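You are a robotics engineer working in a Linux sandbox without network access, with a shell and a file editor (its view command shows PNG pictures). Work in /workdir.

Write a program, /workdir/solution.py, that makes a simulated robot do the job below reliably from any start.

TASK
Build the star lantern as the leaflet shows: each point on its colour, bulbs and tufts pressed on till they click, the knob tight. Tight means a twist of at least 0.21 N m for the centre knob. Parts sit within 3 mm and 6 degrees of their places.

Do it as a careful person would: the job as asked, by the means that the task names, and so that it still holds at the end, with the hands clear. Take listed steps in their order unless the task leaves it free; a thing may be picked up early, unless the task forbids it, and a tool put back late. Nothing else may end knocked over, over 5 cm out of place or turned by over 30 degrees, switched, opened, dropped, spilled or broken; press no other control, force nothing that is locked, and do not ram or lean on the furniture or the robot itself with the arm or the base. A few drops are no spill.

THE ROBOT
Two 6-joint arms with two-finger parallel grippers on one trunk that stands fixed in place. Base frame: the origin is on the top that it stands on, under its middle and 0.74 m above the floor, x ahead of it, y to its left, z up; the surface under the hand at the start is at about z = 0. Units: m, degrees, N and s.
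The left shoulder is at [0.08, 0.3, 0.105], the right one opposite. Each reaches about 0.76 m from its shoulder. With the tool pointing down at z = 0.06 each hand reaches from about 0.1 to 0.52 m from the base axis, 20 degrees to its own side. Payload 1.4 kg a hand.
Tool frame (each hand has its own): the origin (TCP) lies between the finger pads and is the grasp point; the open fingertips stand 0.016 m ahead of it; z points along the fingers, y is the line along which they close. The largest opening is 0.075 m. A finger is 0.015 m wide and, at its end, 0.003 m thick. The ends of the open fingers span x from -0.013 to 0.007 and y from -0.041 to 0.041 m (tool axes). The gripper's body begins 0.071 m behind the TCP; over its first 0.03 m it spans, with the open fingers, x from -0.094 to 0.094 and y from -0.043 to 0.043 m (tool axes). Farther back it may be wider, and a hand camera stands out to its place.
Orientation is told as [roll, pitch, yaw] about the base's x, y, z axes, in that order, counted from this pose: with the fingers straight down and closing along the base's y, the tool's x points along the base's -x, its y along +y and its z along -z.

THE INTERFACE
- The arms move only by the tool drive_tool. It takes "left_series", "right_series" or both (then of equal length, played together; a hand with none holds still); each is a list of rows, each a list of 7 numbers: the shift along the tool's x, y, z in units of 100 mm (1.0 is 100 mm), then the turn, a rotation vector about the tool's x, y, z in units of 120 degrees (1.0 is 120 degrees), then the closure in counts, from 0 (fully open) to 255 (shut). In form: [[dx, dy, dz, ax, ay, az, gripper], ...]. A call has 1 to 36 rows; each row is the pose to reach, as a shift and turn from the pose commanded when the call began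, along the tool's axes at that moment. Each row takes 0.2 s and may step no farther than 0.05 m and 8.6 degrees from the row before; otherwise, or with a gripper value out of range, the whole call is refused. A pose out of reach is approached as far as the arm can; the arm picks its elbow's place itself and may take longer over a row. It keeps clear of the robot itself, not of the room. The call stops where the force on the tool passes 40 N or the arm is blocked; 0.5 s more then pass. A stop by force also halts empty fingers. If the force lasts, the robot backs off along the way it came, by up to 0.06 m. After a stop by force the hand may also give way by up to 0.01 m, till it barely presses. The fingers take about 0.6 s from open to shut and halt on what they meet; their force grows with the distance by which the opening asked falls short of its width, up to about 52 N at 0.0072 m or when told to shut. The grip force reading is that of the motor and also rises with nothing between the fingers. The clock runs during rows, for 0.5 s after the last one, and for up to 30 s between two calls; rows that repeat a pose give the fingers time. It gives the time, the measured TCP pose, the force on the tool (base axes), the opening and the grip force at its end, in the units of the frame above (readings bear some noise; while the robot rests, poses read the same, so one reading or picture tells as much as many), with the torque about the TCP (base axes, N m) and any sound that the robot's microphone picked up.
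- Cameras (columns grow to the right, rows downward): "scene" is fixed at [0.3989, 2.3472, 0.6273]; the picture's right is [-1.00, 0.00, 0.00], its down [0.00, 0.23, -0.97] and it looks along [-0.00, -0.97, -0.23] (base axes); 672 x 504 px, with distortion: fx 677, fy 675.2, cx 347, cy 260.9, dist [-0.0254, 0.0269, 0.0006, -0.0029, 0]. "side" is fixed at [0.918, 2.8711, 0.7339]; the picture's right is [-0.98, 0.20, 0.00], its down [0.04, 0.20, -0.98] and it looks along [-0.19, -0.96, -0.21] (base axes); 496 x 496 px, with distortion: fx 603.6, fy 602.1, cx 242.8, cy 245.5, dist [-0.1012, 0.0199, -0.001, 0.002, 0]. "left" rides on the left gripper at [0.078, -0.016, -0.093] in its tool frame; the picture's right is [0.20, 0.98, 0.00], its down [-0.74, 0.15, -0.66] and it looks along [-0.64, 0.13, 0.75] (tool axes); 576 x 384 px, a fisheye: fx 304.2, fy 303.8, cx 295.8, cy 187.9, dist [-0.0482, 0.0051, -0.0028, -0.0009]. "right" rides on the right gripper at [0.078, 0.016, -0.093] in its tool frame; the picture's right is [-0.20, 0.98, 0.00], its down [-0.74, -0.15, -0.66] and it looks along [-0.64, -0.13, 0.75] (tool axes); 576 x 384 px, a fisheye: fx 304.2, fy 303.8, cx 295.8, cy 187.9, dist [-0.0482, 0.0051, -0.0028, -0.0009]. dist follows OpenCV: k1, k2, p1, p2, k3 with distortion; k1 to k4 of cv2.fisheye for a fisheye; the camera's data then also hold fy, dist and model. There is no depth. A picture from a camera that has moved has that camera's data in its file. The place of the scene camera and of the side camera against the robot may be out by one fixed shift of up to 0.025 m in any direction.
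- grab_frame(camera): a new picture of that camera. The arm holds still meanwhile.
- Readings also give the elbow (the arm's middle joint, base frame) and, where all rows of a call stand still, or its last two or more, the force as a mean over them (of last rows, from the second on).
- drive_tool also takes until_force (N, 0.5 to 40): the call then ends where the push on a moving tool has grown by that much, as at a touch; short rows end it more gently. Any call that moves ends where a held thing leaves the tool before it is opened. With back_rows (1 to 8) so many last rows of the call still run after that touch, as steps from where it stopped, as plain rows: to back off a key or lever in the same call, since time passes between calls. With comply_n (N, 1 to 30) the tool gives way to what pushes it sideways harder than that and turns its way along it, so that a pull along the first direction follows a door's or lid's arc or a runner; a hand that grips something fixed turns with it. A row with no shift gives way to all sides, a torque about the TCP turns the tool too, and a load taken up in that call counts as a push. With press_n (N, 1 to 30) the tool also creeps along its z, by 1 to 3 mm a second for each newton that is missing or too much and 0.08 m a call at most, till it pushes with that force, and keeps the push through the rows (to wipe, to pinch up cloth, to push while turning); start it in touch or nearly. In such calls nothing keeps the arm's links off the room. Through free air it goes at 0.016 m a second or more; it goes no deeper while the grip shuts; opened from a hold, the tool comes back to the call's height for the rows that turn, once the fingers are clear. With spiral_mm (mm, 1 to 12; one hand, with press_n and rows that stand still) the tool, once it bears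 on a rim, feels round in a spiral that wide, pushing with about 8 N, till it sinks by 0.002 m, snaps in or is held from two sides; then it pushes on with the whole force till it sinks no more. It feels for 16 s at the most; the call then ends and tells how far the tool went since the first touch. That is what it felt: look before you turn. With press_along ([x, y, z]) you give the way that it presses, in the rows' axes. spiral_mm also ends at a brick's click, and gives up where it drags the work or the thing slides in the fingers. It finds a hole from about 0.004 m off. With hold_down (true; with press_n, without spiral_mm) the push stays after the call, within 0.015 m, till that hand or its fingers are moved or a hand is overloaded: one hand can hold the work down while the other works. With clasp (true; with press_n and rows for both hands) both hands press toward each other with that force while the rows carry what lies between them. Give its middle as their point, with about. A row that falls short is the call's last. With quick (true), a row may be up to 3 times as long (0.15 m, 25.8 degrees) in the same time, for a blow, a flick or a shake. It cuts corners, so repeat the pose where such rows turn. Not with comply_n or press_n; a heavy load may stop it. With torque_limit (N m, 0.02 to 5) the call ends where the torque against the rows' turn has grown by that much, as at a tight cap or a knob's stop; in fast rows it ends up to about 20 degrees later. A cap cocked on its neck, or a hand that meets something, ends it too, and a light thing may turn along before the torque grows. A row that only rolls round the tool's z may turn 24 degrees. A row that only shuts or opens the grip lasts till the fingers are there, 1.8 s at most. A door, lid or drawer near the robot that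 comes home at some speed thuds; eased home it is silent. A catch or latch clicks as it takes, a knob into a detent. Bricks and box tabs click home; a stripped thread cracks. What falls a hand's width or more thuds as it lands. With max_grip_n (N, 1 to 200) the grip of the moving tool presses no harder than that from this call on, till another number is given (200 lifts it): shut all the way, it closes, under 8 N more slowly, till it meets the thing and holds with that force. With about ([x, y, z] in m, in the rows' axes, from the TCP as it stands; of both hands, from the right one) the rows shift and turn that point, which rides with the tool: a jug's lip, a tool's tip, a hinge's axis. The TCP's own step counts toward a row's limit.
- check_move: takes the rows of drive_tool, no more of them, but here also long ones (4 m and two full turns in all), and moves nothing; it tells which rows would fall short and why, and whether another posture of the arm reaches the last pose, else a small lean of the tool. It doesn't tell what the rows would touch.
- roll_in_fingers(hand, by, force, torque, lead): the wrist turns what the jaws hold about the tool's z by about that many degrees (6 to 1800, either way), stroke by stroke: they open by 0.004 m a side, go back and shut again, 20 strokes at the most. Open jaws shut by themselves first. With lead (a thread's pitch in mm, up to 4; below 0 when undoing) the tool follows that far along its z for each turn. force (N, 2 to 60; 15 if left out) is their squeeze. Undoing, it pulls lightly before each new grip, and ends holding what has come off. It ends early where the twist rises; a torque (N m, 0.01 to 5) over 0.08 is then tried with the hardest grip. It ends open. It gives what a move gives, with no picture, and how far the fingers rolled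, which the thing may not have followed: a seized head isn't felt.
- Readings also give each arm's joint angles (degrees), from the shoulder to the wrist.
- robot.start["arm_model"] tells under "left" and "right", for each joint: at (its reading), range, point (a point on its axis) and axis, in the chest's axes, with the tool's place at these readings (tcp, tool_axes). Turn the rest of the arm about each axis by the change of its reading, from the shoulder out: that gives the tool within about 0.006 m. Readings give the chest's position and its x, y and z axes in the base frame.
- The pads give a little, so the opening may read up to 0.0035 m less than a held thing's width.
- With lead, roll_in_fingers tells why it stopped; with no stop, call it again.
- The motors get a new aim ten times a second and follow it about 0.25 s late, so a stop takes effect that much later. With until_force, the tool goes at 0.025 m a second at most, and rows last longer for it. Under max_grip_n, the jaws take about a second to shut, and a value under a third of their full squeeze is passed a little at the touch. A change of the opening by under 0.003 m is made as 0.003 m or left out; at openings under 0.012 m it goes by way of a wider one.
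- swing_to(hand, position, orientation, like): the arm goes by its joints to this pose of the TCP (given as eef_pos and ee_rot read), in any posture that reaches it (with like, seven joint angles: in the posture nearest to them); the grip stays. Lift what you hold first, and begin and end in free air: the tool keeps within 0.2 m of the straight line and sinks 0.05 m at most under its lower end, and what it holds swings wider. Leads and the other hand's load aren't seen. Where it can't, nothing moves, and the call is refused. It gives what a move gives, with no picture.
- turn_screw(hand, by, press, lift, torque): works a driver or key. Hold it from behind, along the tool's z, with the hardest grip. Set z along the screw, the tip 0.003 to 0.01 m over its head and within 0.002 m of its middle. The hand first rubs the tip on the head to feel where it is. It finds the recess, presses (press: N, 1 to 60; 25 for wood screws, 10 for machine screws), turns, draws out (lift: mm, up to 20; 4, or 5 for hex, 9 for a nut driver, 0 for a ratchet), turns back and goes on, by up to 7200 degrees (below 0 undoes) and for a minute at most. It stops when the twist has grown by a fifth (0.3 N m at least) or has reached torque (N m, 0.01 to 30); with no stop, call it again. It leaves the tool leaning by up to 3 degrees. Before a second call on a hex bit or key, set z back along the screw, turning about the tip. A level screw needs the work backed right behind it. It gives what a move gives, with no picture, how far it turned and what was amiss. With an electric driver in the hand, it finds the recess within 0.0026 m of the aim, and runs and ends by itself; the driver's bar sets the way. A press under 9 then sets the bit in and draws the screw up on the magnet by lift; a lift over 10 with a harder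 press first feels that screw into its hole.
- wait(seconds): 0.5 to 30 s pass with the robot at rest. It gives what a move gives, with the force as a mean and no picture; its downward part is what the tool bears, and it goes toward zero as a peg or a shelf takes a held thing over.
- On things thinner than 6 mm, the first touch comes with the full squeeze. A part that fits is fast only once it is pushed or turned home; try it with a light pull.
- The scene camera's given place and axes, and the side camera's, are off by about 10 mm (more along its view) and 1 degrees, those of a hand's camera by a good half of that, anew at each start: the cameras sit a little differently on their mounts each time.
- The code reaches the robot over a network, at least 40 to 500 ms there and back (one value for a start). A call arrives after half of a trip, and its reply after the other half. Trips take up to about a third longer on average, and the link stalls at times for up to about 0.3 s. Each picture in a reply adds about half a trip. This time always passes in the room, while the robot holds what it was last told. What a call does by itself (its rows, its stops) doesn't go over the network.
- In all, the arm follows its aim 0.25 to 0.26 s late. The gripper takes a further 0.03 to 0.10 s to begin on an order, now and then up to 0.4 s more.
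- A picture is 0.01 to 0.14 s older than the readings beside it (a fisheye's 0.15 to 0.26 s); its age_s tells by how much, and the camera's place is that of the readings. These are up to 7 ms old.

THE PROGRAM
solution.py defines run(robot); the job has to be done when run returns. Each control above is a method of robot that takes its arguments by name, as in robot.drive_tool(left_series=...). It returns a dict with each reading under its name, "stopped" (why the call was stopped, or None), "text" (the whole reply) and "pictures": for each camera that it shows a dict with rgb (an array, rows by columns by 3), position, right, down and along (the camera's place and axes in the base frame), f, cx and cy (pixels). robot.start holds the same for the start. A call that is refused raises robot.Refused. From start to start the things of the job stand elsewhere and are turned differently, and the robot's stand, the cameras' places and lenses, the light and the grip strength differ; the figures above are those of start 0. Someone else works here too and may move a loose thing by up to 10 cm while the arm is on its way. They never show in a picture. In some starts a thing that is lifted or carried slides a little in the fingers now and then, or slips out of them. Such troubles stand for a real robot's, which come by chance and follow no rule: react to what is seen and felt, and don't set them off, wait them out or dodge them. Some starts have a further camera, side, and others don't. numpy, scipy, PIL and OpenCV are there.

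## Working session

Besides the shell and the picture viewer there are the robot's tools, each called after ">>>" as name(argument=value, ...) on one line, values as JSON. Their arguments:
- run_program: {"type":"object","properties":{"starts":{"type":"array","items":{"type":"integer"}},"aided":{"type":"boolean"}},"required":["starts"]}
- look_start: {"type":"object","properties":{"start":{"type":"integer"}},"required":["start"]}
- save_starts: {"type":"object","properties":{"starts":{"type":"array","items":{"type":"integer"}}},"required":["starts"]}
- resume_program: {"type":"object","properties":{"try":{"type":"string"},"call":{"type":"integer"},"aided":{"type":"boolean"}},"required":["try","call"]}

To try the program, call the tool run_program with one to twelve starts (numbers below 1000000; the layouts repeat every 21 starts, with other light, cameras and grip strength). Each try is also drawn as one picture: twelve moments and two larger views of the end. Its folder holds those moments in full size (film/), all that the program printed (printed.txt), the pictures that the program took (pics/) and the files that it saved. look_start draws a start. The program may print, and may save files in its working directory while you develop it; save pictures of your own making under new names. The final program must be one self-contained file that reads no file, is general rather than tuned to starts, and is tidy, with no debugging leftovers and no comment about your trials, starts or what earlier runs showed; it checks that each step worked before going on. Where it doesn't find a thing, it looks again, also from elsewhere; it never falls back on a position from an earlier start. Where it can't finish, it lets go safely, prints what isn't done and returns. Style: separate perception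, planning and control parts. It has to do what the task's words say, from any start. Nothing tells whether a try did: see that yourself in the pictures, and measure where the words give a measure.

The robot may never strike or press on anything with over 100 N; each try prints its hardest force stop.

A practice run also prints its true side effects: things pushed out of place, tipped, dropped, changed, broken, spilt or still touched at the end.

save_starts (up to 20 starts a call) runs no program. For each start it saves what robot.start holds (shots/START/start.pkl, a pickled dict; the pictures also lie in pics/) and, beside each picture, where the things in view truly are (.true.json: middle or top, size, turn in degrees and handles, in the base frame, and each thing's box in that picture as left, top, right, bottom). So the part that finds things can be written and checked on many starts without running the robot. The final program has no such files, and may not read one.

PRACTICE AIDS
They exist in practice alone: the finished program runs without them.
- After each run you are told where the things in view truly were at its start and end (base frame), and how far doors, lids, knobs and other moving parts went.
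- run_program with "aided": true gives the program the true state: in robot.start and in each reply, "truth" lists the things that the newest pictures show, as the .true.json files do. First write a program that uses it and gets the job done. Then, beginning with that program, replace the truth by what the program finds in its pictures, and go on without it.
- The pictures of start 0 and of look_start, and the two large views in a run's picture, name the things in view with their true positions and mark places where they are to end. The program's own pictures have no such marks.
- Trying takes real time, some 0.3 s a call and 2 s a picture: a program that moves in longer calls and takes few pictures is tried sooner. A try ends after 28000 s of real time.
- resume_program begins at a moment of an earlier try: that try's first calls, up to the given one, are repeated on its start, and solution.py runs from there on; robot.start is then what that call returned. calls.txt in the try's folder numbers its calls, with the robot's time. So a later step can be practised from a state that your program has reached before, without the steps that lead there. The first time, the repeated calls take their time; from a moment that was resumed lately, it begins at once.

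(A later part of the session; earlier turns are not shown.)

```bash
cd /workdir && cat parts/40_world.py
```

```text
# =============================================================================
# Perception: fitting models to pictures
# =============================================================================

class Fit:
    """A shape's pose in one picture, refined from a guess by its edges.

    start is the guess in the camera's axes, spread the covariance of its twist,
    and covered tells for points in the camera's axes whether something hides them.
    """

    def __init__(self, picture, shape, start, spread, covered, blur):
        self.picture, self.shape, self.start, self.covered = picture, shape, start, covered
        self.spread = spread + blur
        doubt, results = self.doubt(), []
        for approach in (self.as_guessed, self.by_outline, self.by_colour):
            self.twist, self.info, self.pull = np.zeros(6), np.zeros((6, 6)), np.zeros(6)
            self.count = self.match = 0
            approach(doubt)
            for reach in (2.5, 2.0):
                self.refine(reach)
            self.tint = agreement(picture, shape, self.pose, covered)
            strain = self.twist @ np.linalg.solve(self.spread, self.twist)
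            results.append((self.good + self.match - 0.004 * strain, dict(vars(self))))
            if self.good and self.match > 0.82:
                break
        vars(self).update(max(results, key=lambda result: result[0])[1])
        soften = np.linalg.inv(np.eye(6) + self.info @ blur)
        self.info, self.pull = soften @ self.info, soften @ self.pull

    @property
    def pose(self):
        return nudged(self.start, self.twist)

    @property
    def good(self):
        sharp = self.count >= 25 and self.match > 0.75
        return (self.count >= np.clip(150 * self.shape.radius, 10, 24) and self.match > self.shape.crispness
                and self.tint > (0.18 if sharp else 0.55))

    def slopes(self, points, pulls):
        return np.c_[pulls, np.cross(points - self.start[:3, 3], pulls)]

    def doubt(self):
        """How many pixels the guess may be off."""
        points = apply(self.start, self.shape.corners[::max(len(self.shape.corners) // 24, 1)])
        points = points[self.picture.inside(self.picture.project(points), -30)]
        worst = 0.0
        for direction in np.eye(3)[:2] if len(points) else ():
            slopes = self.slopes(points, image_edges(self.picture, points, np.tile(direction, (len(points), 1)))[2])
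            worst = max(worst, np.einsum("ni,ij,nj->n", slopes, self.spread, slopes).mean())
        return np.clip(3 * np.sqrt(worst), 3, 60)

    def as_guessed(self, doubt):
        self.refine(min(doubt, 4))

    def by_outline(self, doubt):
        self.slide(doubt, with_edges=True)
        for reach in (7, 5, 3.5):
            self.refine(min(doubt, reach))

    def by_colour(self, doubt):
        reach = min(doubt, 8 if self.slide(doubt, with_edges=False) else 45)
        while reach > 2.5:
            self.refine(reach, by_colour=True)
            reach *= 0.65

    def slide(self, reach, with_edges):
        """Shifts the guess across the picture to where its colours, and its edges too, agree best."""
        picture = self.picture
        points, colours = visible_spots(picture, self.shape, self.start, self.covered)
        if len(points) < 4:
            return False
        shifts = np.stack(np.meshgrid(*[np.linspace(-reach, reach, 2 * int(reach / 2) + 1)] * 2), -1).reshape(-1, 2)
        pixels = picture.project(points) + shifts[:, None]
        score = sum(picture.sample(picture.colours[c], pixels[:, colours == c]).sum(1) for c in np.unique(colours)) / len(points)
        rim, directions, _ = self.visible_edges()
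        if with_edges and len(rim):
            stride = len(rim) // 150 + 1
            pixels, normals, _ = image_edges(picture, rim[::stride], directions[::stride])
            pixels = pixels + shifts[:, None]
            change = picture.sample(picture.image, pixels + 1.5 * normals) - picture.sample(picture.image, pixels - 1.5 * normals)
            score += np.minimum(np.linalg.norm(change, axis=-1) / 45, 1).mean(1)
        weights = np.exp(40 * score - 40 * score.max() - 2 * (shifts ** 2).sum(1) / reach ** 2)
        best = np.linalg.norm(shifts - shifts[weights.argmax()], axis=1) < 6
        shift = np.average(shifts[best], axis=0, weights=weights[best])
        middle = np.tile(points.mean(0), (2, 1))
        _, normals, pulls = image_edges(picture, middle, np.eye(3)[:2])
        slopes = self.slopes(middle, pulls)
        self.twist = self.spread @ slopes.T @ np.linalg.solve(slopes @ self.spread @ slopes.T + np.eye(2), normals @ shift)
        return True

    def visible_edges(self):
        """Points and directions in the camera's axes, and inner colours, of the edges that should show."""
        now = self.pose
        eye = inverse(now)[:3, 3]
        points, directions, inner = self.shape.edges(eye)
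        keep = self.picture.inside(self.picture.project(apply(now, points)))
        keep[keep] = ~hidden(points[keep], eye, self.shape.faces)
        keep[keep] = ~self.covered(apply(now, points[keep]))
        return apply(now, points[keep]), directions[keep] @ now[:3, :3].T, inner[keep]

    def refine(self, reach, by_colour=False):
        points, directions, inner = self.visible_edges()
        keep = (inner >= 0) | (not by_colour)
        if keep.sum() < 6:
            return
        picture, points = self.picture, points[keep]
        pixels, normals, pulls = image_edges(picture, points, directions[keep])
        offsets, strength = picture.find_edges(pixels, normals, reach, inner[keep] if by_colour else None)
        slopes = self.slopes(points, pulls)
        offsets += slopes @ self.twist
        density = min(1, self.shape.spacing * picture.focal[0] / np.linalg.norm(points, axis=1).mean() / 4)
        for _ in range(5):
            miss = offsets - slopes @ self.twist
            weights = density * strength / (1 + (4 * miss / reach) ** 2) * min(1, 2.5 / reach)
            self.info, self.pull = slopes.T @ (slopes * weights[:, None]), slopes.T @ (weights * offsets)
            self.twist = np.linalg.solve(np.eye(6) + self.spread @ self.info, self.spread @ self.pull)
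        self.count, self.match = len(miss), np.mean((np.abs(miss) < 1.2) & (strength > 0.2))
        self.pixels = pixels  # dev


def visible_spots(picture, shape, place, covered):
    """The shape's colour spots that should show, in the camera's axes, and their colours."""
    points = np.vstack([np.zeros((0, 3))] + [p for p, _ in shape.spots])
    colours = np.array([COLOURS.index(c) for p, c in shape.spots for _ in p], int)
    eye = inverse(place)[:3, 3]
    keep = picture.inside(picture.project(apply(place, points)))
    keep[keep] = ~hidden(points[keep] + 2 * MM * unit(eye - points[keep]), eye, shape.faces)
    keep[keep] = ~covered(apply(place, points[keep]))
    return apply(place, points[keep]), colours[keep]


def agreement(picture, shape, place, covered):
    """How well a shape's colours show at a place in the camera's axes; middling if few of them are in view."""
    points, colours = visible_spots(picture, shape, place, covered)
    u, v = picture.project(points).round().astype(int).T
    return (picture.colours[colours, v, u].sum() + 2 * 0.7) / (len(points) + 2)


# =============================================================================
# Perception: one estimate of the arms' errors and of where things are
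# =============================================================================

STIFFNESS = np.array([80.0, 80, 80, 10, 10, 10])
FLEX = np.array([0.03, 0.03, 0.03, 0.2, 0.2, 0.2]) * DEG
SLACK = np.array([0.26, 0.33, 0.33, 0.14, 0.16, 0.12]) * DEG
SLACK_TORQUE = np.array([0.5, 0.5, 0.5, 0.17, 0.17, 0.17])


def gravity(chain, q):
    """The torque that the arm's weight puts on each joint."""
    places, rots = chain.links(q)
    masses = [(1.24, (places[0] + places[1]) / 2), (0.85, places[1] + rots[2] @ [-0.054, 0, 0.12]),
              (0.46, places[2] + rots[3] @ [0, 0, 0.055]), (0.35, places[3] + rots[4] @ [0, 0, 0.036]),
              (0.7, places[3] + rots[5] @ [0, 0, 0.09])]
    torque = np.zeros(6)
    for link, (mass, centre) in enumerate(masses, 2):
        torque[:link] -= 9.81 * mass * chain.jacobian(q, centre)[2, :link]
    return torque


def give(torque):
    """How far each link stays behind its motor under a motor torque."""
    return FLEX * torque + SLACK * np.tanh(torque / SLACK_TORQUE)


class Calibration:
    """How an arm's true links and camera differ from what its motors read."""

    BASE, OFFSET, GIVE, WOBBLE, MOUNT = slice(0, 6), slice(6, 12), slice(12, 18), slice(18, 24), slice(24, 30)
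    SPREAD = np.r_[0.012, 0.006, 0.002, np.array([0.25, 0.2, 0.01, 0.7, 0.6, 1.0, 3.0, 2.0, 3.5]) * DEG, [0.3] * 6,
                   np.array([0.04, 0.03, 0.03, 0.05, 0.05, 0.05]) * DEG, 0.006, 0.004, 0.006, [0.45 * DEG] * 3]

    def __init__(self, chain):
        self.chain, side = chain, chain.side
        axes = np.array([[0.203 * side, 0.979, 0], [-0.7385, 0.153 * side, -0.6567], [-0.643, 0.133 * side, 0.754]])
        self.nominal = pose([0.078, -0.016 * side, -0.093], Rotation.from_matrix(axes.T).as_matrix())
        self.errors = np.zeros(30)
        self.errors[self.BASE] = 0, 0, -0.002, 0, -0.85 * DEG, 0

    @property
    def base(self):
        return nudged(pose(self.chain.base), self.errors[self.BASE]) @ pose(-self.chain.base)

    @property
    def mount(self):
        return nudged(self.nominal, self.errors[self.MOUNT])

    def lead(self, lag):
        """Link angles less motor angles, while the links give by lag."""
        return self.errors[self.OFFSET] + self.errors[self.WOBBLE] - lag * (1 + self.errors[self.GIVE])

    def tool(self, angles):
        return self.base @ self.chain.tool(angles)

    def solve(self, tool):
        return self.chain.solve(inverse(self.base) @ tool, self.errors[self.OFFSET])

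    def tool_slopes(self, motors, lag):
        """The tool's twist per unit of each error."""
        angles = motors + self.lead(lag)
        jacobian = self.chain.jacobian(angles)
        base = carry(self.chain.tool(angles)[:3, 3] - self.chain.base)
        return np.hstack([base, jacobian, -jacobian * lag, jacobian, np.zeros((6, 6))])


def carry(arm):
    """Carries a twist over to a point that lies arm away on the same body."""
    out = np.eye(6)
    out[:3, 3:] = np.cross(np.eye(3), arm).T
    return out


def both(rot):
    return np.kron(np.eye(2), rot)


class View:
    """A picture together with the state of the arm that took it."""

    def __init__(self, hand, picture, motors, lag, opening):
        self.hand, self.picture, self.motors, self.lag, self.opening = hand, picture, motors, lag, opening
        self.mask = None


class Thing:
    """A part: its pose is in the base frame, or in the tool's axes while a hand holds it."""

    def __init__(self, kind, shape, colour=None):
        self.kind, self.shape, self.colour = kind, shape, colour
        self.name = f"{colour} {kind}" if colour else kind
        self.pose = self.home = self.holder = self.seat = self.slot = None
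        self.mounted = []

    @property
    def landmarks(self):
        """The large pieces by which the thing is located."""
        return [self] + [part for part in self.mounted if part.kind == "point"]


# How far a picture's fit of a kind is trusted: across and along the view per metre of distance, and in turn.
BLUR = {"frame": (0.0004, 0.001, 0.03), "point": (0.002, 0.006, 0.5), "hand": (0.001, 0.004, 0.1),
        "leaflet": (0.02, 0.05, 3.0)}
SMALL_BLUR = (0.003, 0.05, 3.0)
PLAY = np.array([0.6 * MM, 0.6 * MM, 0.4 * MM, 0.2 * DEG, 0.2 * DEG, 0.7 * DEG])


def blur_of(kind, place):
    across, depth, angle = BLUR.get(kind, SMALL_BLUR)
    at = place[:3, 3]
    blur = np.diag([across ** 2 * (at @ at)] * 3 + [(angle * DEG) ** 2] * 3)
    blur[:3, :3] += depth ** 2 * np.outer(at, at)
    return blur


class World:
    """A Kalman filter over both arms' errors and the poses of all things."""

    def __init__(self, things):
        self.things = things
        self.arms = {hand: Calibration(chain) for hand, chain in CHAINS.items()}
        self.slots = {hand: slice(30 * i, 30 * i + 30) for i, hand in enumerate(CHAINS)}
        for i, thing in enumerate(things):
            thing.slot = slice(60 + 6 * i, 66 + 6 * i)
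        self.cov = np.diag(np.r_[Calibration.SPREAD, Calibration.SPREAD, np.zeros(6 * len(things))] ** 2)
        self.last_motors = {}

    def standing(self, but=None):
        """The things whose places are known, apart from those in a hand."""
        return [thing for thing in self.things if thing.pose is not None and not thing.holder and thing is not but]

    def put(self, thing, place, spread, holder=None):
        """Sets a thing's pose anew; spread holds the deviations of its twist."""
        thing.pose, thing.holder = place, holder
        self.cov[thing.slot] = self.cov[:, thing.slot] = 0
        for part in thing.mounted:
            self.attach(part, thing, part.seat)
        self.loosen(thing, spread)

    def put_on(self, part, thing, seat, spread):
        """Sets a part's pose anew, given in a thing's axes."""
        part.pose, part.holder = thing.pose @ seat, None
        link = carry(part.pose[:3, 3] - thing.pose[:3, 3])
        self.cov[part.slot] = link @ self.cov[thing.slot]
        self.cov[:, part.slot] = self.cov[:, thing.slot] @ link.T
        self.loosen(part, spread)

    def attach(self, part, thing, seat):
        """Takes a part to be mounted on a thing from now on."""
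        self.put_on(part, thing, seat, PLAY)
        part.seat = seat
        if part not in thing.mounted:
            thing.mounted.append(part)

    @staticmethod
    def forget(thing):
        for part in [thing] + thing.mounted:
            part.pose = part.holder = None

    def loosen(self, thing, spread):
        """Allows for a thing having moved, together with those that are mounted on it."""
        slopes = np.zeros((len(self.cov), 6))
        for part in [thing] + thing.mounted:
            slopes[part.slot] = carry(part.pose[:3, 3] - thing.pose[:3, 3]) * spread
        self.cov += slopes @ slopes.T

    def snapshot(self):
        return self.cov.copy(), [arm.errors.copy() for arm in self.arms.values()], [thing.pose for thing in self.things]

    def restore(self, snapshot):
        self.cov, errors, poses = snapshot
        for arm, values in zip(self.arms.values(), errors):
            arm.errors = values
        for thing, place in zip(self.things, poses):
            thing.pose = place

    def tool(self, view):
        arm = self.arms[view.hand]
        return arm.tool(view.motors + arm.lead(view.lag))

    def camera(self, view):
        return self.tool(view) @ self.arms[view.hand].mount

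    def relative(self, view, thing):
        """A thing's pose in the camera's axes, and its twist there per unit of the state."""
        arm, tool = self.arms[view.hand], self.tool(view)
        camera = tool @ arm.mount
        place = tool @ thing.pose if thing.holder else thing.pose
        slopes = np.zeros((6, len(self.cov)))
        own = slopes[:, self.slots[view.hand]]
        if not thing.holder:
            own -= carry(place[:3, 3] - tool[:3, 3]) @ arm.tool_slopes(view.motors, view.lag)
        own[:, arm.MOUNT] = -carry(place[:3, 3] - camera[:3, 3]) @ both(tool[:3, :3])
        if thing.slot:
            slopes[:, thing.slot] = both(tool[:3, :3]) if thing.holder else np.eye(6)
        return inverse(camera) @ place, both(camera[:3, :3].T) @ slopes

    def correct(self, slopes, info, pull):
        spread = self.cov @ slopes.T
        gain = spread @ np.linalg.inv(np.eye(6) + info @ slopes @ spread)
        step = gain @ pull
        self.cov -= gain @ info @ spread.T
        self.cov = (self.cov + self.cov.T) / 2
        for hand, arm in self.arms.items():
            arm.errors += step[self.slots[hand]]
        for thing in self.things:
            if thing.pose is not None:
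                thing.pose = nudged(thing.pose, step[thing.slot])

    def touch(self, view, part, thing, excess):
        """Takes in that a held part rests on a thing, where the estimate has it higher by excess."""
        (held, held_slopes), (place, slopes) = self.relative(view, part), self.relative(view, thing)
        up = np.r_[self.camera(view)[2, :3], 0, 0, 0] / (0.6 * MM)
        self.correct(held_slopes - carry(held[:3, 3] - place[:3, 3]) @ slopes, np.outer(up, up), -up * excess / (0.6 * MM))

    def follow(self, hand, motors):
        """Lets the short-lived part of an arm's error fade as its joints move on."""
        kept = np.exp(-np.abs(motors - self.last_motors.get(hand, motors)).max() / (12 * DEG))
        self.last_motors[hand] = motors
        index = np.arange(len(self.cov))[self.slots[hand]][Calibration.WOBBLE]
        self.arms[hand].errors[Calibration.WOBBLE] *= kept
        self.cov[index] *= kept
        self.cov[:, index] *= kept
        self.cov[index, index] += (1 - kept ** 2) * Calibration.SPREAD[Calibration.WOBBLE] ** 2

    def hand_mask(self, view):
        """The pixels that the hand and its load fill."""
        if view.mask is not None:
            return view.mask
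        mask = np.zeros(view.picture.image.shape[:2], np.uint8)
        mount = self.arms[view.hand].mount
        load = [apply(t.pose, body) for t in self.things if t.holder == view.hand for body in t.shape.bodies]
        for cloud in hand_shape(view.opening).bodies + load:
            rim = along(outline(cloud, mount[:3, 3]), 2 * MM)[0]
            cv2.fillPoly(mask, [view.picture.project(apply(inverse(mount), rim)).round().astype(np.int32)], 1)
        view.mask = cv2.dilate(mask, np.ones((7, 7), np.uint8))
        return view.mask

    def in_sight(self, view, points):
        """The pixels of points in the base frame, and whether they lie in the picture and off the hand."""
        pixels = view.picture.project((points - self.camera(view)[:3, 3]) @ self.camera(view)[:3, :3])
        return pixels, view.picture.inside(pixels) & (view.picture.sample(self.hand_mask(view), pixels) == 0)

    def cover(self, view, thing):
        """A test for points in the camera's axes: does the hand or another thing hide them?"""
        to_camera, mount = inverse(self.camera(view)), inverse(self.arms[view.hand].mount)
        others = [(t.shape, to_camera @ t.pose) for t in self.standing(but=thing)]
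        if thing.holder:
            others.append((hand_shape(view.opening), mount))

        def covered(points):
            out = np.zeros(len(points), bool)
            if not thing.holder:
                out = view.picture.sample(self.hand_mask(view), view.picture.project(points)) > 0
            rays, lengths = unit(points), np.linalg.norm(points, axis=1)
            for shape, place in others:
                at = place[:3, 3]
                near = np.linalg.norm(at - rays * np.minimum(rays @ at, lengths)[:, None], axis=1) < shape.extent
                if near.any():
                    back = inverse(place)
                    out[near] |= hidden(apply(back, points[near]), back[:3, 3], shape.faces)
            return out
        return covered

    def fit(self, view, thing):
        place, slopes = self.relative(view, thing)
        spread = slopes @ self.cov @ slopes.T
        return Fit(view.picture, thing.shape, place, spread, self.cover(view, thing), blur_of(thing.kind, place)), slopes

    def fit_mount(self, view):
        """Finds the camera's place on the hand from the outline of the fingers."""
        for _ in range(2):
            hand = Thing("hand", hand_shape(view.opening, self.arms[view.hand].mount[1, 3]))
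            hand.pose, hand.holder, hand.shape.faces = pose(), view.hand, []
            place, slopes = self.relative(view, hand)
            fit = Fit(view.picture, hand.shape, place, slopes @ self.cov @ slopes.T,
                      lambda points: np.zeros(len(points), bool), blur_of("hand", place))
            self.correct(slopes, fit.info, fit.pull)
        return fit
```

```bash
cd /workdir && grep -n "checkpoint 1002" runs/039_start64/log.txt; sed -n '/checkpoint 1002/,$p' runs/039_start64/log.txt | head -70 | cut -c1-170
```

```text
1335:checkpoint 1002 left 2 cpu 192
checkpoint 1002 left 2 cpu 192
  seat tuft [-421.85   13.88  -11.52   -0.1    -0.04   -0.  ]
  == slide right [ 0.47 -0.08] [-50.  -0.   0.] @1002
   fit #1004 frame good1 m0.85 t0.70 n123 [-0.82 -0.09  0.1   0.01 -0.2   0.06]
   fit #1004 red point good1 m0.82 t0.82 n163 [ 0.9   1.07 -0.76 -0.62  0.2   0.04]
   fit #1004 white point good1 m0.95 t0.96 n147 [ 0.21  0.91 -1.38  0.17  0.28 -0.14]
   fit #1004 blue point good1 m0.91 t0.82 n158 [ 0.04 -0.75  1.37  0.29 -0.   -0.1 ]
   fit #1004 knob good1 m0.79 t0.83 n68 [-0.01 -0.33  1.7   0.57 -0.06  0.75]
   fit #1006 frame good1 m0.75 t0.70 n93 [ 0.3   0.01 -0.01 -0.    0.04 -0.  ]
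   fit #1006 red point good1 m0.86 t0.88 n169 [ 1.07  0.64 -0.65 -0.98  0.11 -0.47]
   fit #1006 white point good1 m0.88 t0.95 n108 [ 0.44  0.6  -0.92 -0.05  0.08 -0.19]
   fit #1006 blue point good1 m0.90 t0.89 n143 [ 0.13  0.28 -0.11 -0.45  0.14  0.08]
   fit #1006 green point good1 m0.96 t0.97 n102 [ 0.36  0.13 -0.08  0.14 -0.14  0.12]
   fit #1006 knob good1 m0.80 t0.86 n71 [ 0.2  -0.27  0.42  2.18 -0.18  0.44]
   fit #1008 frame good1 m0.70 t0.70 n71 [ 0.49 -0.18 -0.24  0.02  0.08 -0.02]
   fit #1008 yellow point good1 m0.89 t0.93 n74 [-0.45 -0.19  0.47 -0.05 -0.24 -0.22]
   fit #1008 red point good1 m0.79 t0.95 n165 [ 0.44  0.21  0.33 -0.18  0.15 -0.32]
   fit #1008 blue point good1 m0.87 t0.88 n126 [ 0.05  0.36 -0.97 -0.21  0.09  0.1 ]
   fit #1008 green point good1 m0.87 t0.97 n126 [ 0.52  0.16 -0.52  0.38  0.03 -0.  ]
   fit #1008 knob good1 m0.86 t0.62 n70 [ 0.12  0.17 -0.12  2.54 -0.6  -0.01]
  miss 2.02 
    trim [-0.46  0.    0.  ] [-0.01 -0.03  0.12 -0.56  0.   -0.  ] [-0.08  0.   -0.    0.   -0.03 -0.02  0.    0.08 -0.12] 
   fit #1010 frame good1 m0.74 t0.70 n70 [-0.09 -0.12  0.04  0.01 -0.02 -0.  ]
   fit #1010 red point good1 m0.82 t0.92 n165 [ 0.65  0.1  -0.47 -0.92  0.23 -0.57]
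   fit #1010 blue point good1 m0.86 t0.85 n126 [-0.16  0.35 -0.53 -0.02 -0.02  0.19]
   fit #1010 green point good1 m0.81 t0.97 n124 [ 0.22 -0.04 -0.15  0.23  0.28 -0.1 ]
   fit #1010 knob good1 m0.87 t0.66 n70 [-0.15 -0.04  0.17  2.09 -0.4   0.23]
  miss 0.24 
   fit #1012 frame good1 m0.73 t0.70 n70 [-0.09 -0.09  0.05  0.01 -0.02  0.  ]
   fit #1012 red point good1 m0.78 t0.96 n166 [ 0.32  0.08  0.23  0.05 -0.   -0.18]
   fit #1012 blue point good1 m0.92 t0.85 n125 [-0.36  0.44 -0.57 -0.05 -0.11  0.24]
   fit #1012 green point good1 m0.85 t0.97 n124 [ 0.13 -0.06 -0.12  0.17  0.39 -0.06]
   fit #1012 knob good1 m0.87 t0.65 n70 [-0.24 -0.07 -0.05  2.18 -0.22  0.7 ]
  grip off [ 0.27 -0.25  5.29  0.36 -0.43  0.08] 
  opening 0.0289 55.00 
   TRUTH star frame [0.444, -0.08, 0.039] -175.0 tilt 0 [-0.001, 0.078]
   TRUTH red star point [0.452, -0.158, 0.038] -85.0 tilt 0 [0.006, 0.069]
   TRUTH yellow star point [0.366, -0.108, 0.038] -157.0 tilt 0 [0.006, 0.069]
   TRUTH green star point [0.388, -0.009, 0.038] 131.0 tilt 0 [0.006, 0.069]
   TRUTH blue star point [0.487, -0.001, 0.038] 59.0 tilt 0 [0.006, 0.069]
   TRUTH white star point [0.527, -0.092, 0.038] -12.0 tilt 0 [0.006, 0.069]
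   find frame 1 views  False [-1.] 1s
   find frame 1 views  False [] 0s
   find frame 1 views  False [] 0s
   find frame 1 views  False [] 0s
   find frame 1 views  False [] 0s
   find frame 1 views  False [] 0s
   find frame 1 views  False [] 0s
   find frame 1 views  False [-0.54 -1.  ] 1s
   find frame 1 views  False [-1.] 1s
   find frame 1 views  False [-0.44] 1s
   find frame 1 views  False [] 2s
   find frame 1 views  False [] 1s
   find frame 1 views  False [] 1s
   find frame 1 views  False [] 1s
   find frame 1 views  False [] 1s
   find frame 1 views  False [] 1s
   find frame 1 views  False [] 1s
   find frame 1 views  False [] 1s
   find frame 1 views  False [-0.75 -0.78 -0.79] 2s
  SHORT [ 0.62  3.04 -3.26 -4.45  0.92 -1.39] 
   find frame 1 views  False [] 1s
  !! TROUBLE the frame is not to be seen @1058
  SHORT [-9.28 -4.99  4.98 -4.08  6.   15.32] 
   find frame 1 views  False [-0.56 -0.73 -0.77] 2s
   find frame 1 views  False [] 1s
   find frame 1 views  False [] 1s
   find frame 1 views  False [] 1s
   find frame 1 views  False [] 1s
   find frame 1 views  False [] 1s
```

```bash
cd /workdir && cat parts/20_shapes.py
```

```text
# =============================================================================
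# Models of the parts and of the hand
# =============================================================================

COLOURS = ("wood", "white", "red", "yellow", "green", "blue", "dark")
ARM_COLOURS = ("red", "white", "blue", "green", "yellow")


def circle(radius, z=0.0, count=24, centre=(0, 0)):
    a = np.arange(count) * 2 * np.pi / count
    return np.c_[centre[0] + radius * np.cos(a), centre[1] + radius * np.sin(a), np.full(count, z)]


def lathe(profile, centre=(0, 0), count=24):
    """Points of a turned body; profile and centre are given in millimetres."""
    return np.vstack([circle(r, z, count, centre) for r, z in profile]) * MM


def level(outline, z):
    return np.c_[outline, np.full(len(outline), z)] * MM


def prism(outline, low, high):
    return np.vstack([level(outline, low), level(outline, high)])


def along(corners, spacing, closed=True):
    """Evenly spaced points on a polyline, and its direction at each."""
    corners = np.vstack([corners, corners[:1]]) if closed else np.asarray(corners)
    steps = np.diff(corners, axis=0)
    ends = np.r_[0, np.cumsum(np.linalg.norm(steps, axis=1))]
    count = max(int(ends[-1] / spacing), 1)
    at = (np.arange(count) + 0.5) * ends[-1] / count
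    i = np.searchsorted(ends, at) - 1
    return corners[i] + unit(steps[i]) * (at - ends[i])[:, None], unit(steps[i])


def half_spaces(cloud):
    """The faces of a convex cloud as rows (normal, offset), negative inside."""
    return np.unique(ConvexHull(cloud).equations.round(6), axis=0)


def outline(cloud, eye):
    """The corners of a convex cloud's silhouette, anticlockwise as the eye sees it."""
    rays = cloud - eye
    ahead = unit(rays.mean(0))
    across = unit(np.cross(ahead, np.roll(ahead, 1) * [1, -1, 1] + 0.01))
    flat = rays @ np.c_[across, np.cross(across, ahead)] / (rays @ ahead)[:, None]
    return cloud[cv2.convexHull((flat * 1000).astype(np.float32), returnPoints=False)[:, 0]]


def footprint(cloud, spacing):
    """Points round a convex cloud's outline on the table."""
    return along(outline(cloud * [1, 1, 0], UP), spacing)[0]


def cover_of(cloud):
    """Points spread over the patch of the table that lies under a convex cloud."""
    rim = footprint(cloud, 12 * MM)
    return np.vstack([rim, (rim[::2] + rim.mean(0)) / 2])


class Shape:
    """What a thing looks like and what room it takes, in its own axes.

    crispness is the share of its edges that a picture has to bear out;
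    rests are the poses in which it may lie over the origin once it has fallen over.
    """

    def __init__(self, spacing, round_about_z=False, crispness=0.55):
        self.spacing, self.round, self.crispness = spacing * MM, round_about_z, crispness
        self.bodies, self.faces, self.rounds, self.lines, self.spots, self.halo, self.rests = ([] for _ in range(7))

    def solid(self, cloud):
        self.bodies.append(cloud)
        self.faces.append(half_spaces(cloud))

    def turned(self, profile, colour, centre=(0, 0), rims=()):
        """Adds a convex turned body that is seen by its silhouette and its rims."""
        self.solid(lathe(profile, centre, 8))
        self.rounds.append((lathe(profile, centre, 32), colour))
        for rim in rims:
            self.line(lathe([rim], centre, 32), spacing=3 * MM)

    def line(self, corners, colour=None, closed=True, spacing=None):
        """Adds an edge; with a colour, that colour lies on its left."""
        self.lines.append((*along(corners, spacing or self.spacing, closed), colour))

    def paint(self, points, colour):
        self.spots.append((np.asarray(points), colour))

    def surround(self, points):
        """Adds places that show bare wood while the thing stands by itself."""
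        self.halo.append((points, "wood"))

    def topple(self, tilt, side=0.0):
        """Adds a rest in which the shape is tilted toward the side with that bearing."""
        rot = turn(1, tilt) @ turn(2, -side)
        low, high = np.percentile(np.vstack(self.bodies) @ rot.T, (0, 100), axis=0)
        self.rests.append(pose(-np.r_[(low + high)[:2] / 2, low[2]], rot))

    @cached_property
    def corners(self):
        return np.vstack(self.bodies)

    @cached_property
    def radius(self):
        return np.hypot(*self.corners.T[:2]).max()

    @cached_property
    def extent(self):
        return np.linalg.norm(self.corners, axis=1).max()

    @cached_property
    def height(self):
        return self.corners[:, 2].max()

    def edges(self, eye):
        """Points, directions and inner colours of all edges, as seen from eye."""
        found = self.lines + [(*along(outline(cloud, eye), min(self.spacing, 3 * MM)), c) for cloud, c in self.rounds]
        inner = [np.full(len(p), COLOURS.index(c) if c else -1) for p, _, c in found]
        return np.vstack([f[0] for f in found]), np.vstack([f[1] for f in found]), np.concatenate(inner)


def spun(points, angle):
    return np.asarray(points, float) @ turn(2, angle)[:2, :2].T


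SOCKET_AT, STUD_AT = 66.0, 135.0
PLATE = [(137.2, 0), (57.4, 34.6), (26.4, 12.1), (26.4, -12.1), (57.4, -34.6)]


def frame_shape():
    """The star frame: origin under its post, x toward the red plate."""
    shape = Shape(6, crispness=0.62)
    for k, colour in enumerate(ARM_COLOURS):
        a = k * 72 * DEG
        plate, ray = spun(PLATE, a), spun([(60, -43.6), (157.1, 0), (60, 43.6), (0, 0)], a)
        shape.solid(prism(ray, 0, 6))
        shape.solid(prism(plate, 6, 12))
        shape.line(level(plate, 12), colour)
        shape.line(level(plate, 6))
        shape.line(level(ray[:3], 6), "white", closed=False)
        shape.line(level(ray[:3], 0), closed=False)
        shape.paint(level(spun([(38, 0), (55, 22), (55, -22), (80, 15), (80, -15), (95, 0), (115, 0)], a), 12), colour)
        socket, stud = spun((SOCKET_AT, 0), a), spun((STUD_AT, 0), a + 36 * DEG)
        shape.turned([(8.8, 12), (8.8, 24)], None, socket, rims=[(5.25, 24)])
        shape.turned([(9, 0), (9, 11.5)], None, stud)
        shape.turned([(2.5, 11.5), (2.5, 22)], None, stud)
        spoke = spun([(80, -5), (124, -5), (124, 5), (80, 5)], a + 36 * DEG)
        shape.line(level(spoke[:2], 5), "white", closed=False)
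        shape.line(level(spoke[2:], 5), "white", closed=False)
        shape.paint(level(spun([(70, 0), (90, 0), (110, 0)], a + 36 * DEG), 5), "white")
        shape.surround(level(spun([(112, -22), (112, 22)], a + 36 * DEG), 0))
    shape.turned([(14, 6), (14, 20)], None)
    shape.turned([(3.75, 20), (3.75, 78)], None)
    return shape


def around(angle, radius, height):
    """A place on the frame, facing outward."""
    return pose(rot=turn(2, angle * DEG)) @ pose(np.array([radius, 0, height]) * MM)


SEATS = {"bulb": [around(72 * k, SOCKET_AT, 14) for k in range(5)],
         "tuft": [around(72 * k + 36, STUD_AT, 11.5) for k in range(5)],
         "rosette": [around(0, 0, 53.8)], "knob": [around(0, 0, 70.8)],
         **{f"{colour} point": [around(72 * k, SOCKET_AT, 6)] for k, colour in enumerate(ARM_COLOURS)}}
PRESSED, RESTING = ("bulb", "tuft"), ("point", "rosette")
POINT = [(80.8, 0), (-10.0, 39.1), (-44.0, 14.5), (-44.0, -14.5), (-10.0, -39.1)]
POINT_TOP = 47.8


def point_shape(colour):
    """A star point: origin under its grip, x toward its tip."""
    shape = Shape(4, crispness=0.68)
    shape.solid(prism(POINT, 0, POINT_TOP))
    shape.rounds.append((prism(POINT, 0, POINT_TOP), colour))
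    shape.line(level(POINT, POINT_TOP))
    shape.turned([(7.85, POINT_TOP), (7.85, 58.6), (5.2, 63.4)], None)
    shape.paint(along(level(np.array(POINT) * 0.75, POINT_TOP), 12 * MM)[0], colour)
    shape.paint(along(level(POINT, POINT_TOP * 0.25), 20 * MM)[0], colour)
    shape.paint(along(level(np.array(POINT) * 0.5, 0), 14 * MM)[0], "dark")
    for side in np.roll(POINT, -1, axis=0) - POINT:
        shape.topple(90 * DEG, bearing(side) - 90 * DEG)
    return shape


def bulb_shape():
    """A bulb: origin at the end of its stem."""
    shape = Shape(2, True)
    shape.turned([(8.9, 10), (9, 27.4), (7.2, 30.6), (3.5, 32.6)], "white")
    shape.solid(lathe([(5, 0), (5, 10)], count=8))
    shape.paint(lathe([(9, 18), (9, 25), (5, 31.5)], count=6), "white")
    shape.topple(90 * DEG)
    return shape


def tuft_shape():
    shape = Shape(2.5, True)
    shape.turned([(12.5, 0.85), (14, 18.7), (11.1, 25.8), (2, 29.8)], "yellow", rims=[(3, 0.85)])
    shape.paint(lathe([(7, 0.85), (13, 6), (13.7, 14), (11.5, 24), (5, 27.7)], count=6), "yellow")
    shape.paint(lathe([(1, 0.85)], count=4), "dark")
    shape.topple(90 * DEG)
    shape.topple(180 * DEG)
    return shape


def knob_shape():
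    shape = Shape(2.5, True)
    shape.turned([(14.9, 0), (14.9, 8)], "yellow")
    shape.turned([(14.9, 8), (14.9, 15), (7.9, 21.5)], "red")
    shape.paint(lathe([(12, 17.7), (5, 21.5)], count=8), "red")
    shape.paint(lathe([(14.9, 4), (10, 0)], count=8), "yellow")
    shape.topple(90 * DEG)
    shape.topple(180 * DEG)
    return shape


def rosette_shape():
    shape = Shape(3, True)
    shape.solid(lathe([(44, 0), (44, 5.5)], count=12))
    shape.line(lathe([(26.8, 5.5)], count=48), "red")
    shape.turned([(13.85, 5.5), (13.85, 17)], "yellow", rims=[(4.35, 17)])
    shape.paint(lathe([(34, 5.5)], count=12), "white")
    shape.paint(lathe([(21, 5.5)], count=12), "red")
    shape.paint(lathe([(9, 17)], count=4), "yellow")
    return shape


def leaflet_shape():
    """The leaflet with the wall behind it: origin in the middle of its front edge, x toward the wall."""
    shape = Shape(8)
    shape.solid(np.array([(x, y, z) for x, z in ((0, 0), (96, 265), (193, 0)) for y in (-210, 210)]) * MM)
    shape.solid(np.array(list(itertools.product((205, 300), (-1500, 1500), (0, 900)))) * MM)
    shape.line(np.array([(96, 210, 265), (0, 210, 0), (0, -210, 0), (96, -210, 265)]) * MM, "white", closed=False)
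    shape.paint(along(np.array([(40, 200, 110), (4, 200, 11), (4, -200, 11), (40, -200, 110)]) * MM, 20 * MM, False)[0], "white")
    shape.surround(along(level([(20, 230), (-18, 230), (-18, -230), (20, -230)], 0), 20 * MM, False)[0])
    return shape


def block_shape():
    shape = Shape(4)
    shape.solid(prism(list(itertools.product((-105, 105), (-17, 17))), 0, 16))
    return shape


# One finger as (x, distance outward from its pad, z) in the tool's axes.
FINGER = {"tip": (8.7, -0.35, 13.8), "nail": (6.6, 3.2, 13.0), "waist": (6.7, 7.55, -12.2), "heel": (6.7, 24.4, -52.4),
          "tip_back": (-7.0, -0.3, 13.5), "root_back": (-53.6, 2.4, -39.5), "root": (5.9, 3.1, -53.4)}
FINGER_SOLIDS = (
    [(8.7, -0.3, 13.8), (-7, -0.3, 13.5), (6.6, 3.2, 13), (-7, 3.2, 13), (7, 7.6, -12), (7.6, 1, -12), (-29.5, 1, -12), (-29.5, 6, -12)],
    [(7, 7.6, -12), (7.6, 1, -12), (-29.5, 1, -12), (-29.5, 6, -12), (7, 25, -53), (6, 3, -53), (-66, 3, -53), (-66, 25, -53)],
    list(itertools.product((8, -92), (3, 25), (-53, -72))),
)
PALM = np.array(list(itertools.product((10, -94), (-45, 45), (-59, -100)))) * MM


def hand_shape(opening, camera_y=0.0):
    """The fingers at an opening, with the edges that the hand's own camera sees."""
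    shape = Shape(3)
    for side in (-1, 1):
        def place(points):
            return (np.array(points) * MM + [0, opening / 2, 0]) * [1, side, 1]
        for cloud in FINGER_SOLIDS:
            shape.solid(place(cloud))
        gap = opening / 2 - side * camera_y
        inner = ["root_back", "tip_back"] if gap > 0.012 else ["root"] if gap < -0.006 else []
        corners = place([FINGER[name] for name in inner + ["tip", "nail", "waist", "heel"]])
        shape.line(corners[::-side], "dark", closed=False)
    shape.solid(PALM)
    return shape
```

```bash
cd /workdir && cat parts/52_views.py; cat tmp/sv2.py; ls runs/039_start64/pics | tail -5; ls runs/039_start64/pics | wc -l; cat runs/039_start64/pics/$(ls runs/039_start64/pics | grep json | tail -1) | head -c 900; du -sh runs; df -h . | tail -1
```

```text
# =============================================================================
# Planning: where to look from
# =============================================================================

def sight(world, sample, cameras, points):
    """How well each camera pose shows each point (0 to 1); sample is any view by that camera."""
    local = apply(inverse(cameras), points)
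    pixels, distance = sample.picture.project(local), np.linalg.norm(local, axis=-1)
    seen = sample.picture.inside(pixels, 20) & (sample.picture.sample(world.hand_mask(sample), pixels) == 0)
    steep = (cameras[..., None, 2, 3] - points[:, 2]) / distance
    return seen * np.clip(0.28 / distance, 0, 1) ** 2 * np.clip(steep / 0.6, 0, 1)


def lookouts(room, rng, count=2500):
    """Free joint values at which the camera looks down on the table, and its poses there."""
    arm = room.arm
    angles = rng.uniform([-100, -45, 35, 15, -50, -110], [100, 70, 140, 85, 50, 110], (count, 6)) * DEG
    tools = arm.tool(angles)
    cameras = tools @ arm.mount
    keep = np.flatnonzero((tools[:, 2, 3] > 0.07) & (cameras[:, 2, 3] < 0.42) & (cameras[:, 2, 2] < -0.35))
    keep = keep[room.clearance(angles[keep]) > 0.03]
    return angles[keep], cameras[keep]


def close_ups(world, room, sample, thing, earlier, rng, count=4000):
    """Free joint values for looking at a thing from close by, and their worth after looks from the earlier eyes."""
    corners = apply(thing.pose, thing.shape.corners)
    middle = corners.mean(0)
    tools = pose(middle + rng.uniform([-0.15, -0.15, 0.04], [0.15, 0.15, 0.18], (count, 3)),
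                 tool_turn(rng.uniform(0, 2 * np.pi, count), rng.uniform(-25, 55, count) * DEG))
    angles, margins = room.arm.solve(tools)
    keep = np.flatnonzero(margins > 4 * DEG)
    cameras = tools[keep] @ room.arm.mount
    rays = cameras[:, :3, 3] - middle
    worth = sight(world, sample, cameras, corners[::3]).mean(1) ** 4 / np.linalg.norm(rays, axis=1).clip(0.12 + 1.6 * thing.shape.radius)
    for eye in earlier:
        worth *= np.linalg.norm(unit(rays) - unit(eye - middle), axis=1)
    best = np.argsort(-worth)[:200]
    best = best[room.clearance(angles[keep[best]]) > 0.025] if len(best) else best
    return angles[keep[best]], worth[best]


def effort(start, angles):
    return 1 + 0.25 * np.linalg.norm((angles - start) * JOINT_EFFORT, axis=-1)


def lookouts_on(world, room, sample, start, thing, rng):
    """Lookouts on a thing, first those that are near and tell the most about its place and the arm's errors."""
    angles, cameras = lookouts(room, rng)
    quality = sight(world, sample, cameras, apply(thing.pose, thing.shape.corners[::7])).mean(1)
    best = np.argsort(-quality)[:40]
    doubts = []
    for q in angles[best]:
        slopes = world.relative(View(sample.hand, None, q, sample.lag, sample.opening), thing)[1] * np.repeat([1, 0.2], 3)[:, None]
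        doubts.append(np.linalg.slogdet(np.eye(6) + slopes @ world.cov @ slopes.T / MM ** 2)[1])
    return angles[best[np.argsort(-np.array(doubts) * quality[best] / effort(start, angles[best]))]]
from sv import *
for s in map(int,sys.argv[1:]):
    MARK,W1,DATA,T=load(s); W=MARK['world']; f=MARK['first']; reshape(W)
    ALL=[mkview(r) for r,_ in DATA]; t0=time.process_time(); out=[]
    A=W.things[0].pose@inverse(W1.things[0].pose)
    names=list(dict.fromkeys(t.name for t in W.things if t.name in SEATS))
    for n in range(f+9,len(DATA)+5,5):
        views=ALL[f-MARK['nviews']:n][-24:]
        for name in names: devkit._find(W,views,[t for t in W.things if t.name==name])
        miss=[t.name for t in W.things if t.name in SEATS and t.pose is None]; out.append(','.join(m[:4] for m in miss) or 'all')
        if not miss: break
    bad=[]
    for t in W.things:
        if t.name in SEATS and t.pose is not None:
            e=err(W,T,t.name,t.pose); o=min([np.linalg.norm((t.pose-A@u.pose)[:2,3])*1000 for u in W1.things if u.name==t.name and u.pose is not None]+[999])
            if e>7: bad.append(f'{t.name} {t.pose[:2,3]} true{e:.0f} old{o:.0f}')
    print(s,f'{time.process_time()-t0:.0f}s',' > '.join(out),'||',' | '.join(bad),flush=True)
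986_right.png
995_right.json
995_right.png
998_right.json
998_right.png
970
{"position": [0.0994, -0.045, 0.173], "right": [-0.8807, 0.4617, 0.1061], "down": [0.3566, 0.4986, 0.7901], "along": [0.3119, 0.7337, -0.6037], "f": 304.2, "cx": 295.8, "cy": 187.9, "fy": 303.8, "dist": [-0.0482, 0.0051, -0.0028, -0.0009], "model": "fisheye", "age_s": 0.21}4.3G	runs
/dev/vda        252G  5.9G   76G   8% /
```

```bash
cd /workdir && cat parts/30_vision.py | sed -n 1,75p; cat tmp/sv.py | head -20; ls runs/039_start64/ck* runs/039_start69/ck* | xargs -n1 basename | tr '\n' ' '
```

```text
# =============================================================================
# Perception: single pictures
# =============================================================================

WOOD = np.array([0.25, -0.39, 4.9])
# A colour is a product of ramps over (log red/green, log blue/green, log green, raw brightness):
# their weights, the value where the ramp is 0 and the value where it is 1.
COLOUR_RULES = {
    "wood": [((1, 0, 0, 0), 0.14, 0.2), ((1, 0.6, 0, 0), 0.18, 0.1), ((0.9, 1, 0, 0), -0.32, -0.24), ((0, 0, 1, 0), 3.8, 4.2)],
    "white": [((1, 0, 0, 0), 0.2, 0.13), ((1, 0, 0, 0), -0.16, -0.08), ((0, 1, 0, 0), -0.58, -0.44),
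              ((0, 1, 0, 0), 0.14, 0.06), ((0, 0, 1, 0), 4.2, 4.6)],
    "red": [((1, 0.6, 0, 0), 0.14, 0.3), ((1, 0, 0, 0), 0.1, 0.25)],
    "yellow": [((0.9, 1, 0, 0), -0.22, -0.37), ((1, 0, 0, 0), -0.1, 0)],
    "green": [((1, 0, 0, 0), -0.08, -0.22), ((0, 1, 0, 0), -0.08, -0.22)],
    "blue": [((0, 1, 0, 0), 0.03, 0.13), ((-0.3, 1, 0, 0), 0, 0.1), ((0, 0, 0, 1), 40, 60)],
    "dark": [((0, 0, 0, 1), 115, 45)],
}


class Picture:
    """One fisheye picture: its lens, its colours and the search for edges."""

    def __init__(self, data):
        self.focal = np.array([data["f"], data["fy"]])
        self.centre = np.array([data["cx"], data["cy"]])
        self.k = np.r_[data["dist"][::-1], 1]
        self.image = cv2.GaussianBlur(np.asarray(data["rgb"], np.float32), (0, 0), 0.7)
        self.size = np.array(self.image.shape[1::-1])

    def project(self, points):
        """Pixels of points given in the camera's axes."""
        r = np.hypot(points[..., 0], points[..., 1]) + 1e-12
        angle = np.minimum(np.arctan2(r, points[..., 2]), 1.5)
        return points[..., :2] * (angle * np.polyval(self.k, angle ** 2) / r)[..., None] * self.focal + self.centre

    def inside(self, pixels, border=4):
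        within = np.all((pixels > border) & (pixels < self.size - 1 - border), axis=-1)
        return within & (np.linalg.norm((pixels - self.centre) / self.focal, axis=-1) < 0.96)

    @staticmethod
    def sample(image, pixels):
        flat = pixels.reshape(-1, 2).astype(np.float32)
        grid = np.resize(flat, (len(flat) // 1024 + 1, 1024, 2))
        values = cv2.remap(image, grid, None, cv2.INTER_LINEAR, borderMode=cv2.BORDER_REPLICATE)
        return values.reshape(grid.shape[0] * 1024, -1)[:len(flat)].reshape(pixels.shape[:-1] + image.shape[2:])

    def tints(self):
        """Log colour ratios and brightness, balanced on the table's wood."""
        red, green, blue = cv2.split(np.log(self.image + 8))
        tints = cv2.merge([red - green, blue - green, green])
        some, wood = tints[::4, ::4].reshape(-1, 3), WOOD
        for _ in range(4):
            near = some[(np.linalg.norm(some[:, :2] - wood[:2], axis=1) < 0.15) & (some[:, 2] > 4)]
            wood = np.median(near, axis=0) if len(near) > 300 else wood
        return tints + (WOOD - wood).astype(np.float32)

    @cached_property
    def colours(self):
        """For each name in COLOURS, how much every pixel has of it (0 to 1)."""
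        tints = np.dstack([self.tints(), self.image.max(2)])
        return np.array([np.prod([np.clip((tints @ np.float32(w) - zero) / (full - zero), 0, 1)
                                  for w, zero, full in COLOUR_RULES[name]], axis=0) for name in COLOURS])

    def find_edges(self, pixels, normals, reach, inner=None):
        """Distance along each normal to the best edge within reach, and its strength (0 to 1).

        With inner colours the edge is where that colour ends, else where the picture changes.
        """
        offsets = np.arange(-reach - 3, reach + 3.01, 0.5)
        rays = pixels[:, None] + normals[:, None] * offsets[:, None]
        if inner is None:
            side = (normals[:, ::-1] * [-1, 1])[:, None]
            values = sum(self.sample(self.image, rays + s * side) for s in (-1, 0, 1)) / 3
import sys; sys.path[:0]=['/workdir/src']
from devkit import *
import devkit, copy, glob
devkit.QUIET[0]=1; lantern.log_fit=lambda *a:None; lantern.find=devkit._find
def mkview(raw):
    h,d,m,l,o=raw; v=View(h,Picture(d),m,l,o); v.raw=raw; v.no=0; return v
def truth_of(DATA):
    T=[]
    for _,tr in DATA:
        tr=tr.get('things') if isinstance(tr,dict) else tr
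        for t in tr or []:
            n=t['name']; k=n.split()[0]+' point' if 'point' in n else KIND.get(n)
            if not k: continue
            c=np.array(t['centre'])
            if k not in('bulb','tuft'): T=[x for x in T if x[0]!=k]
            T=[x for x in T if x[0]!=k or np.linalg.norm(x[1]['centre']-c)>.01]+[(k,t)]
    return T
def load(s):
    MARK,W1,DATA=pickle.load(open(f'/workdir/runs/034_start{s}/survey.pkl','rb'))
    return MARK,W1,DATA,truth_of(DATA)
ck1002.pkl ck111.pkl ck162.pkl ck204.pkl ck244.pkl ck278.pkl ck355.pkl ck429.pkl ck46.pkl ck529.pkl ck585.pkl ck625.pkl ck661.pkl ck80.pkl ck899.pkl ck936.pkl ck974.pkl ck103.pkl ck1156.pkl ck137.pkl ck169.pkl ck198.pkl ck225.pkl ck254.pkl ck291.pkl ck324.pkl ck358.pkl ck413.pkl ck452.pkl ck484.pkl ck56.pkl ck698.pkl ck735.pkl ck787.pkl ck817.pkl ck869.pkl 
```

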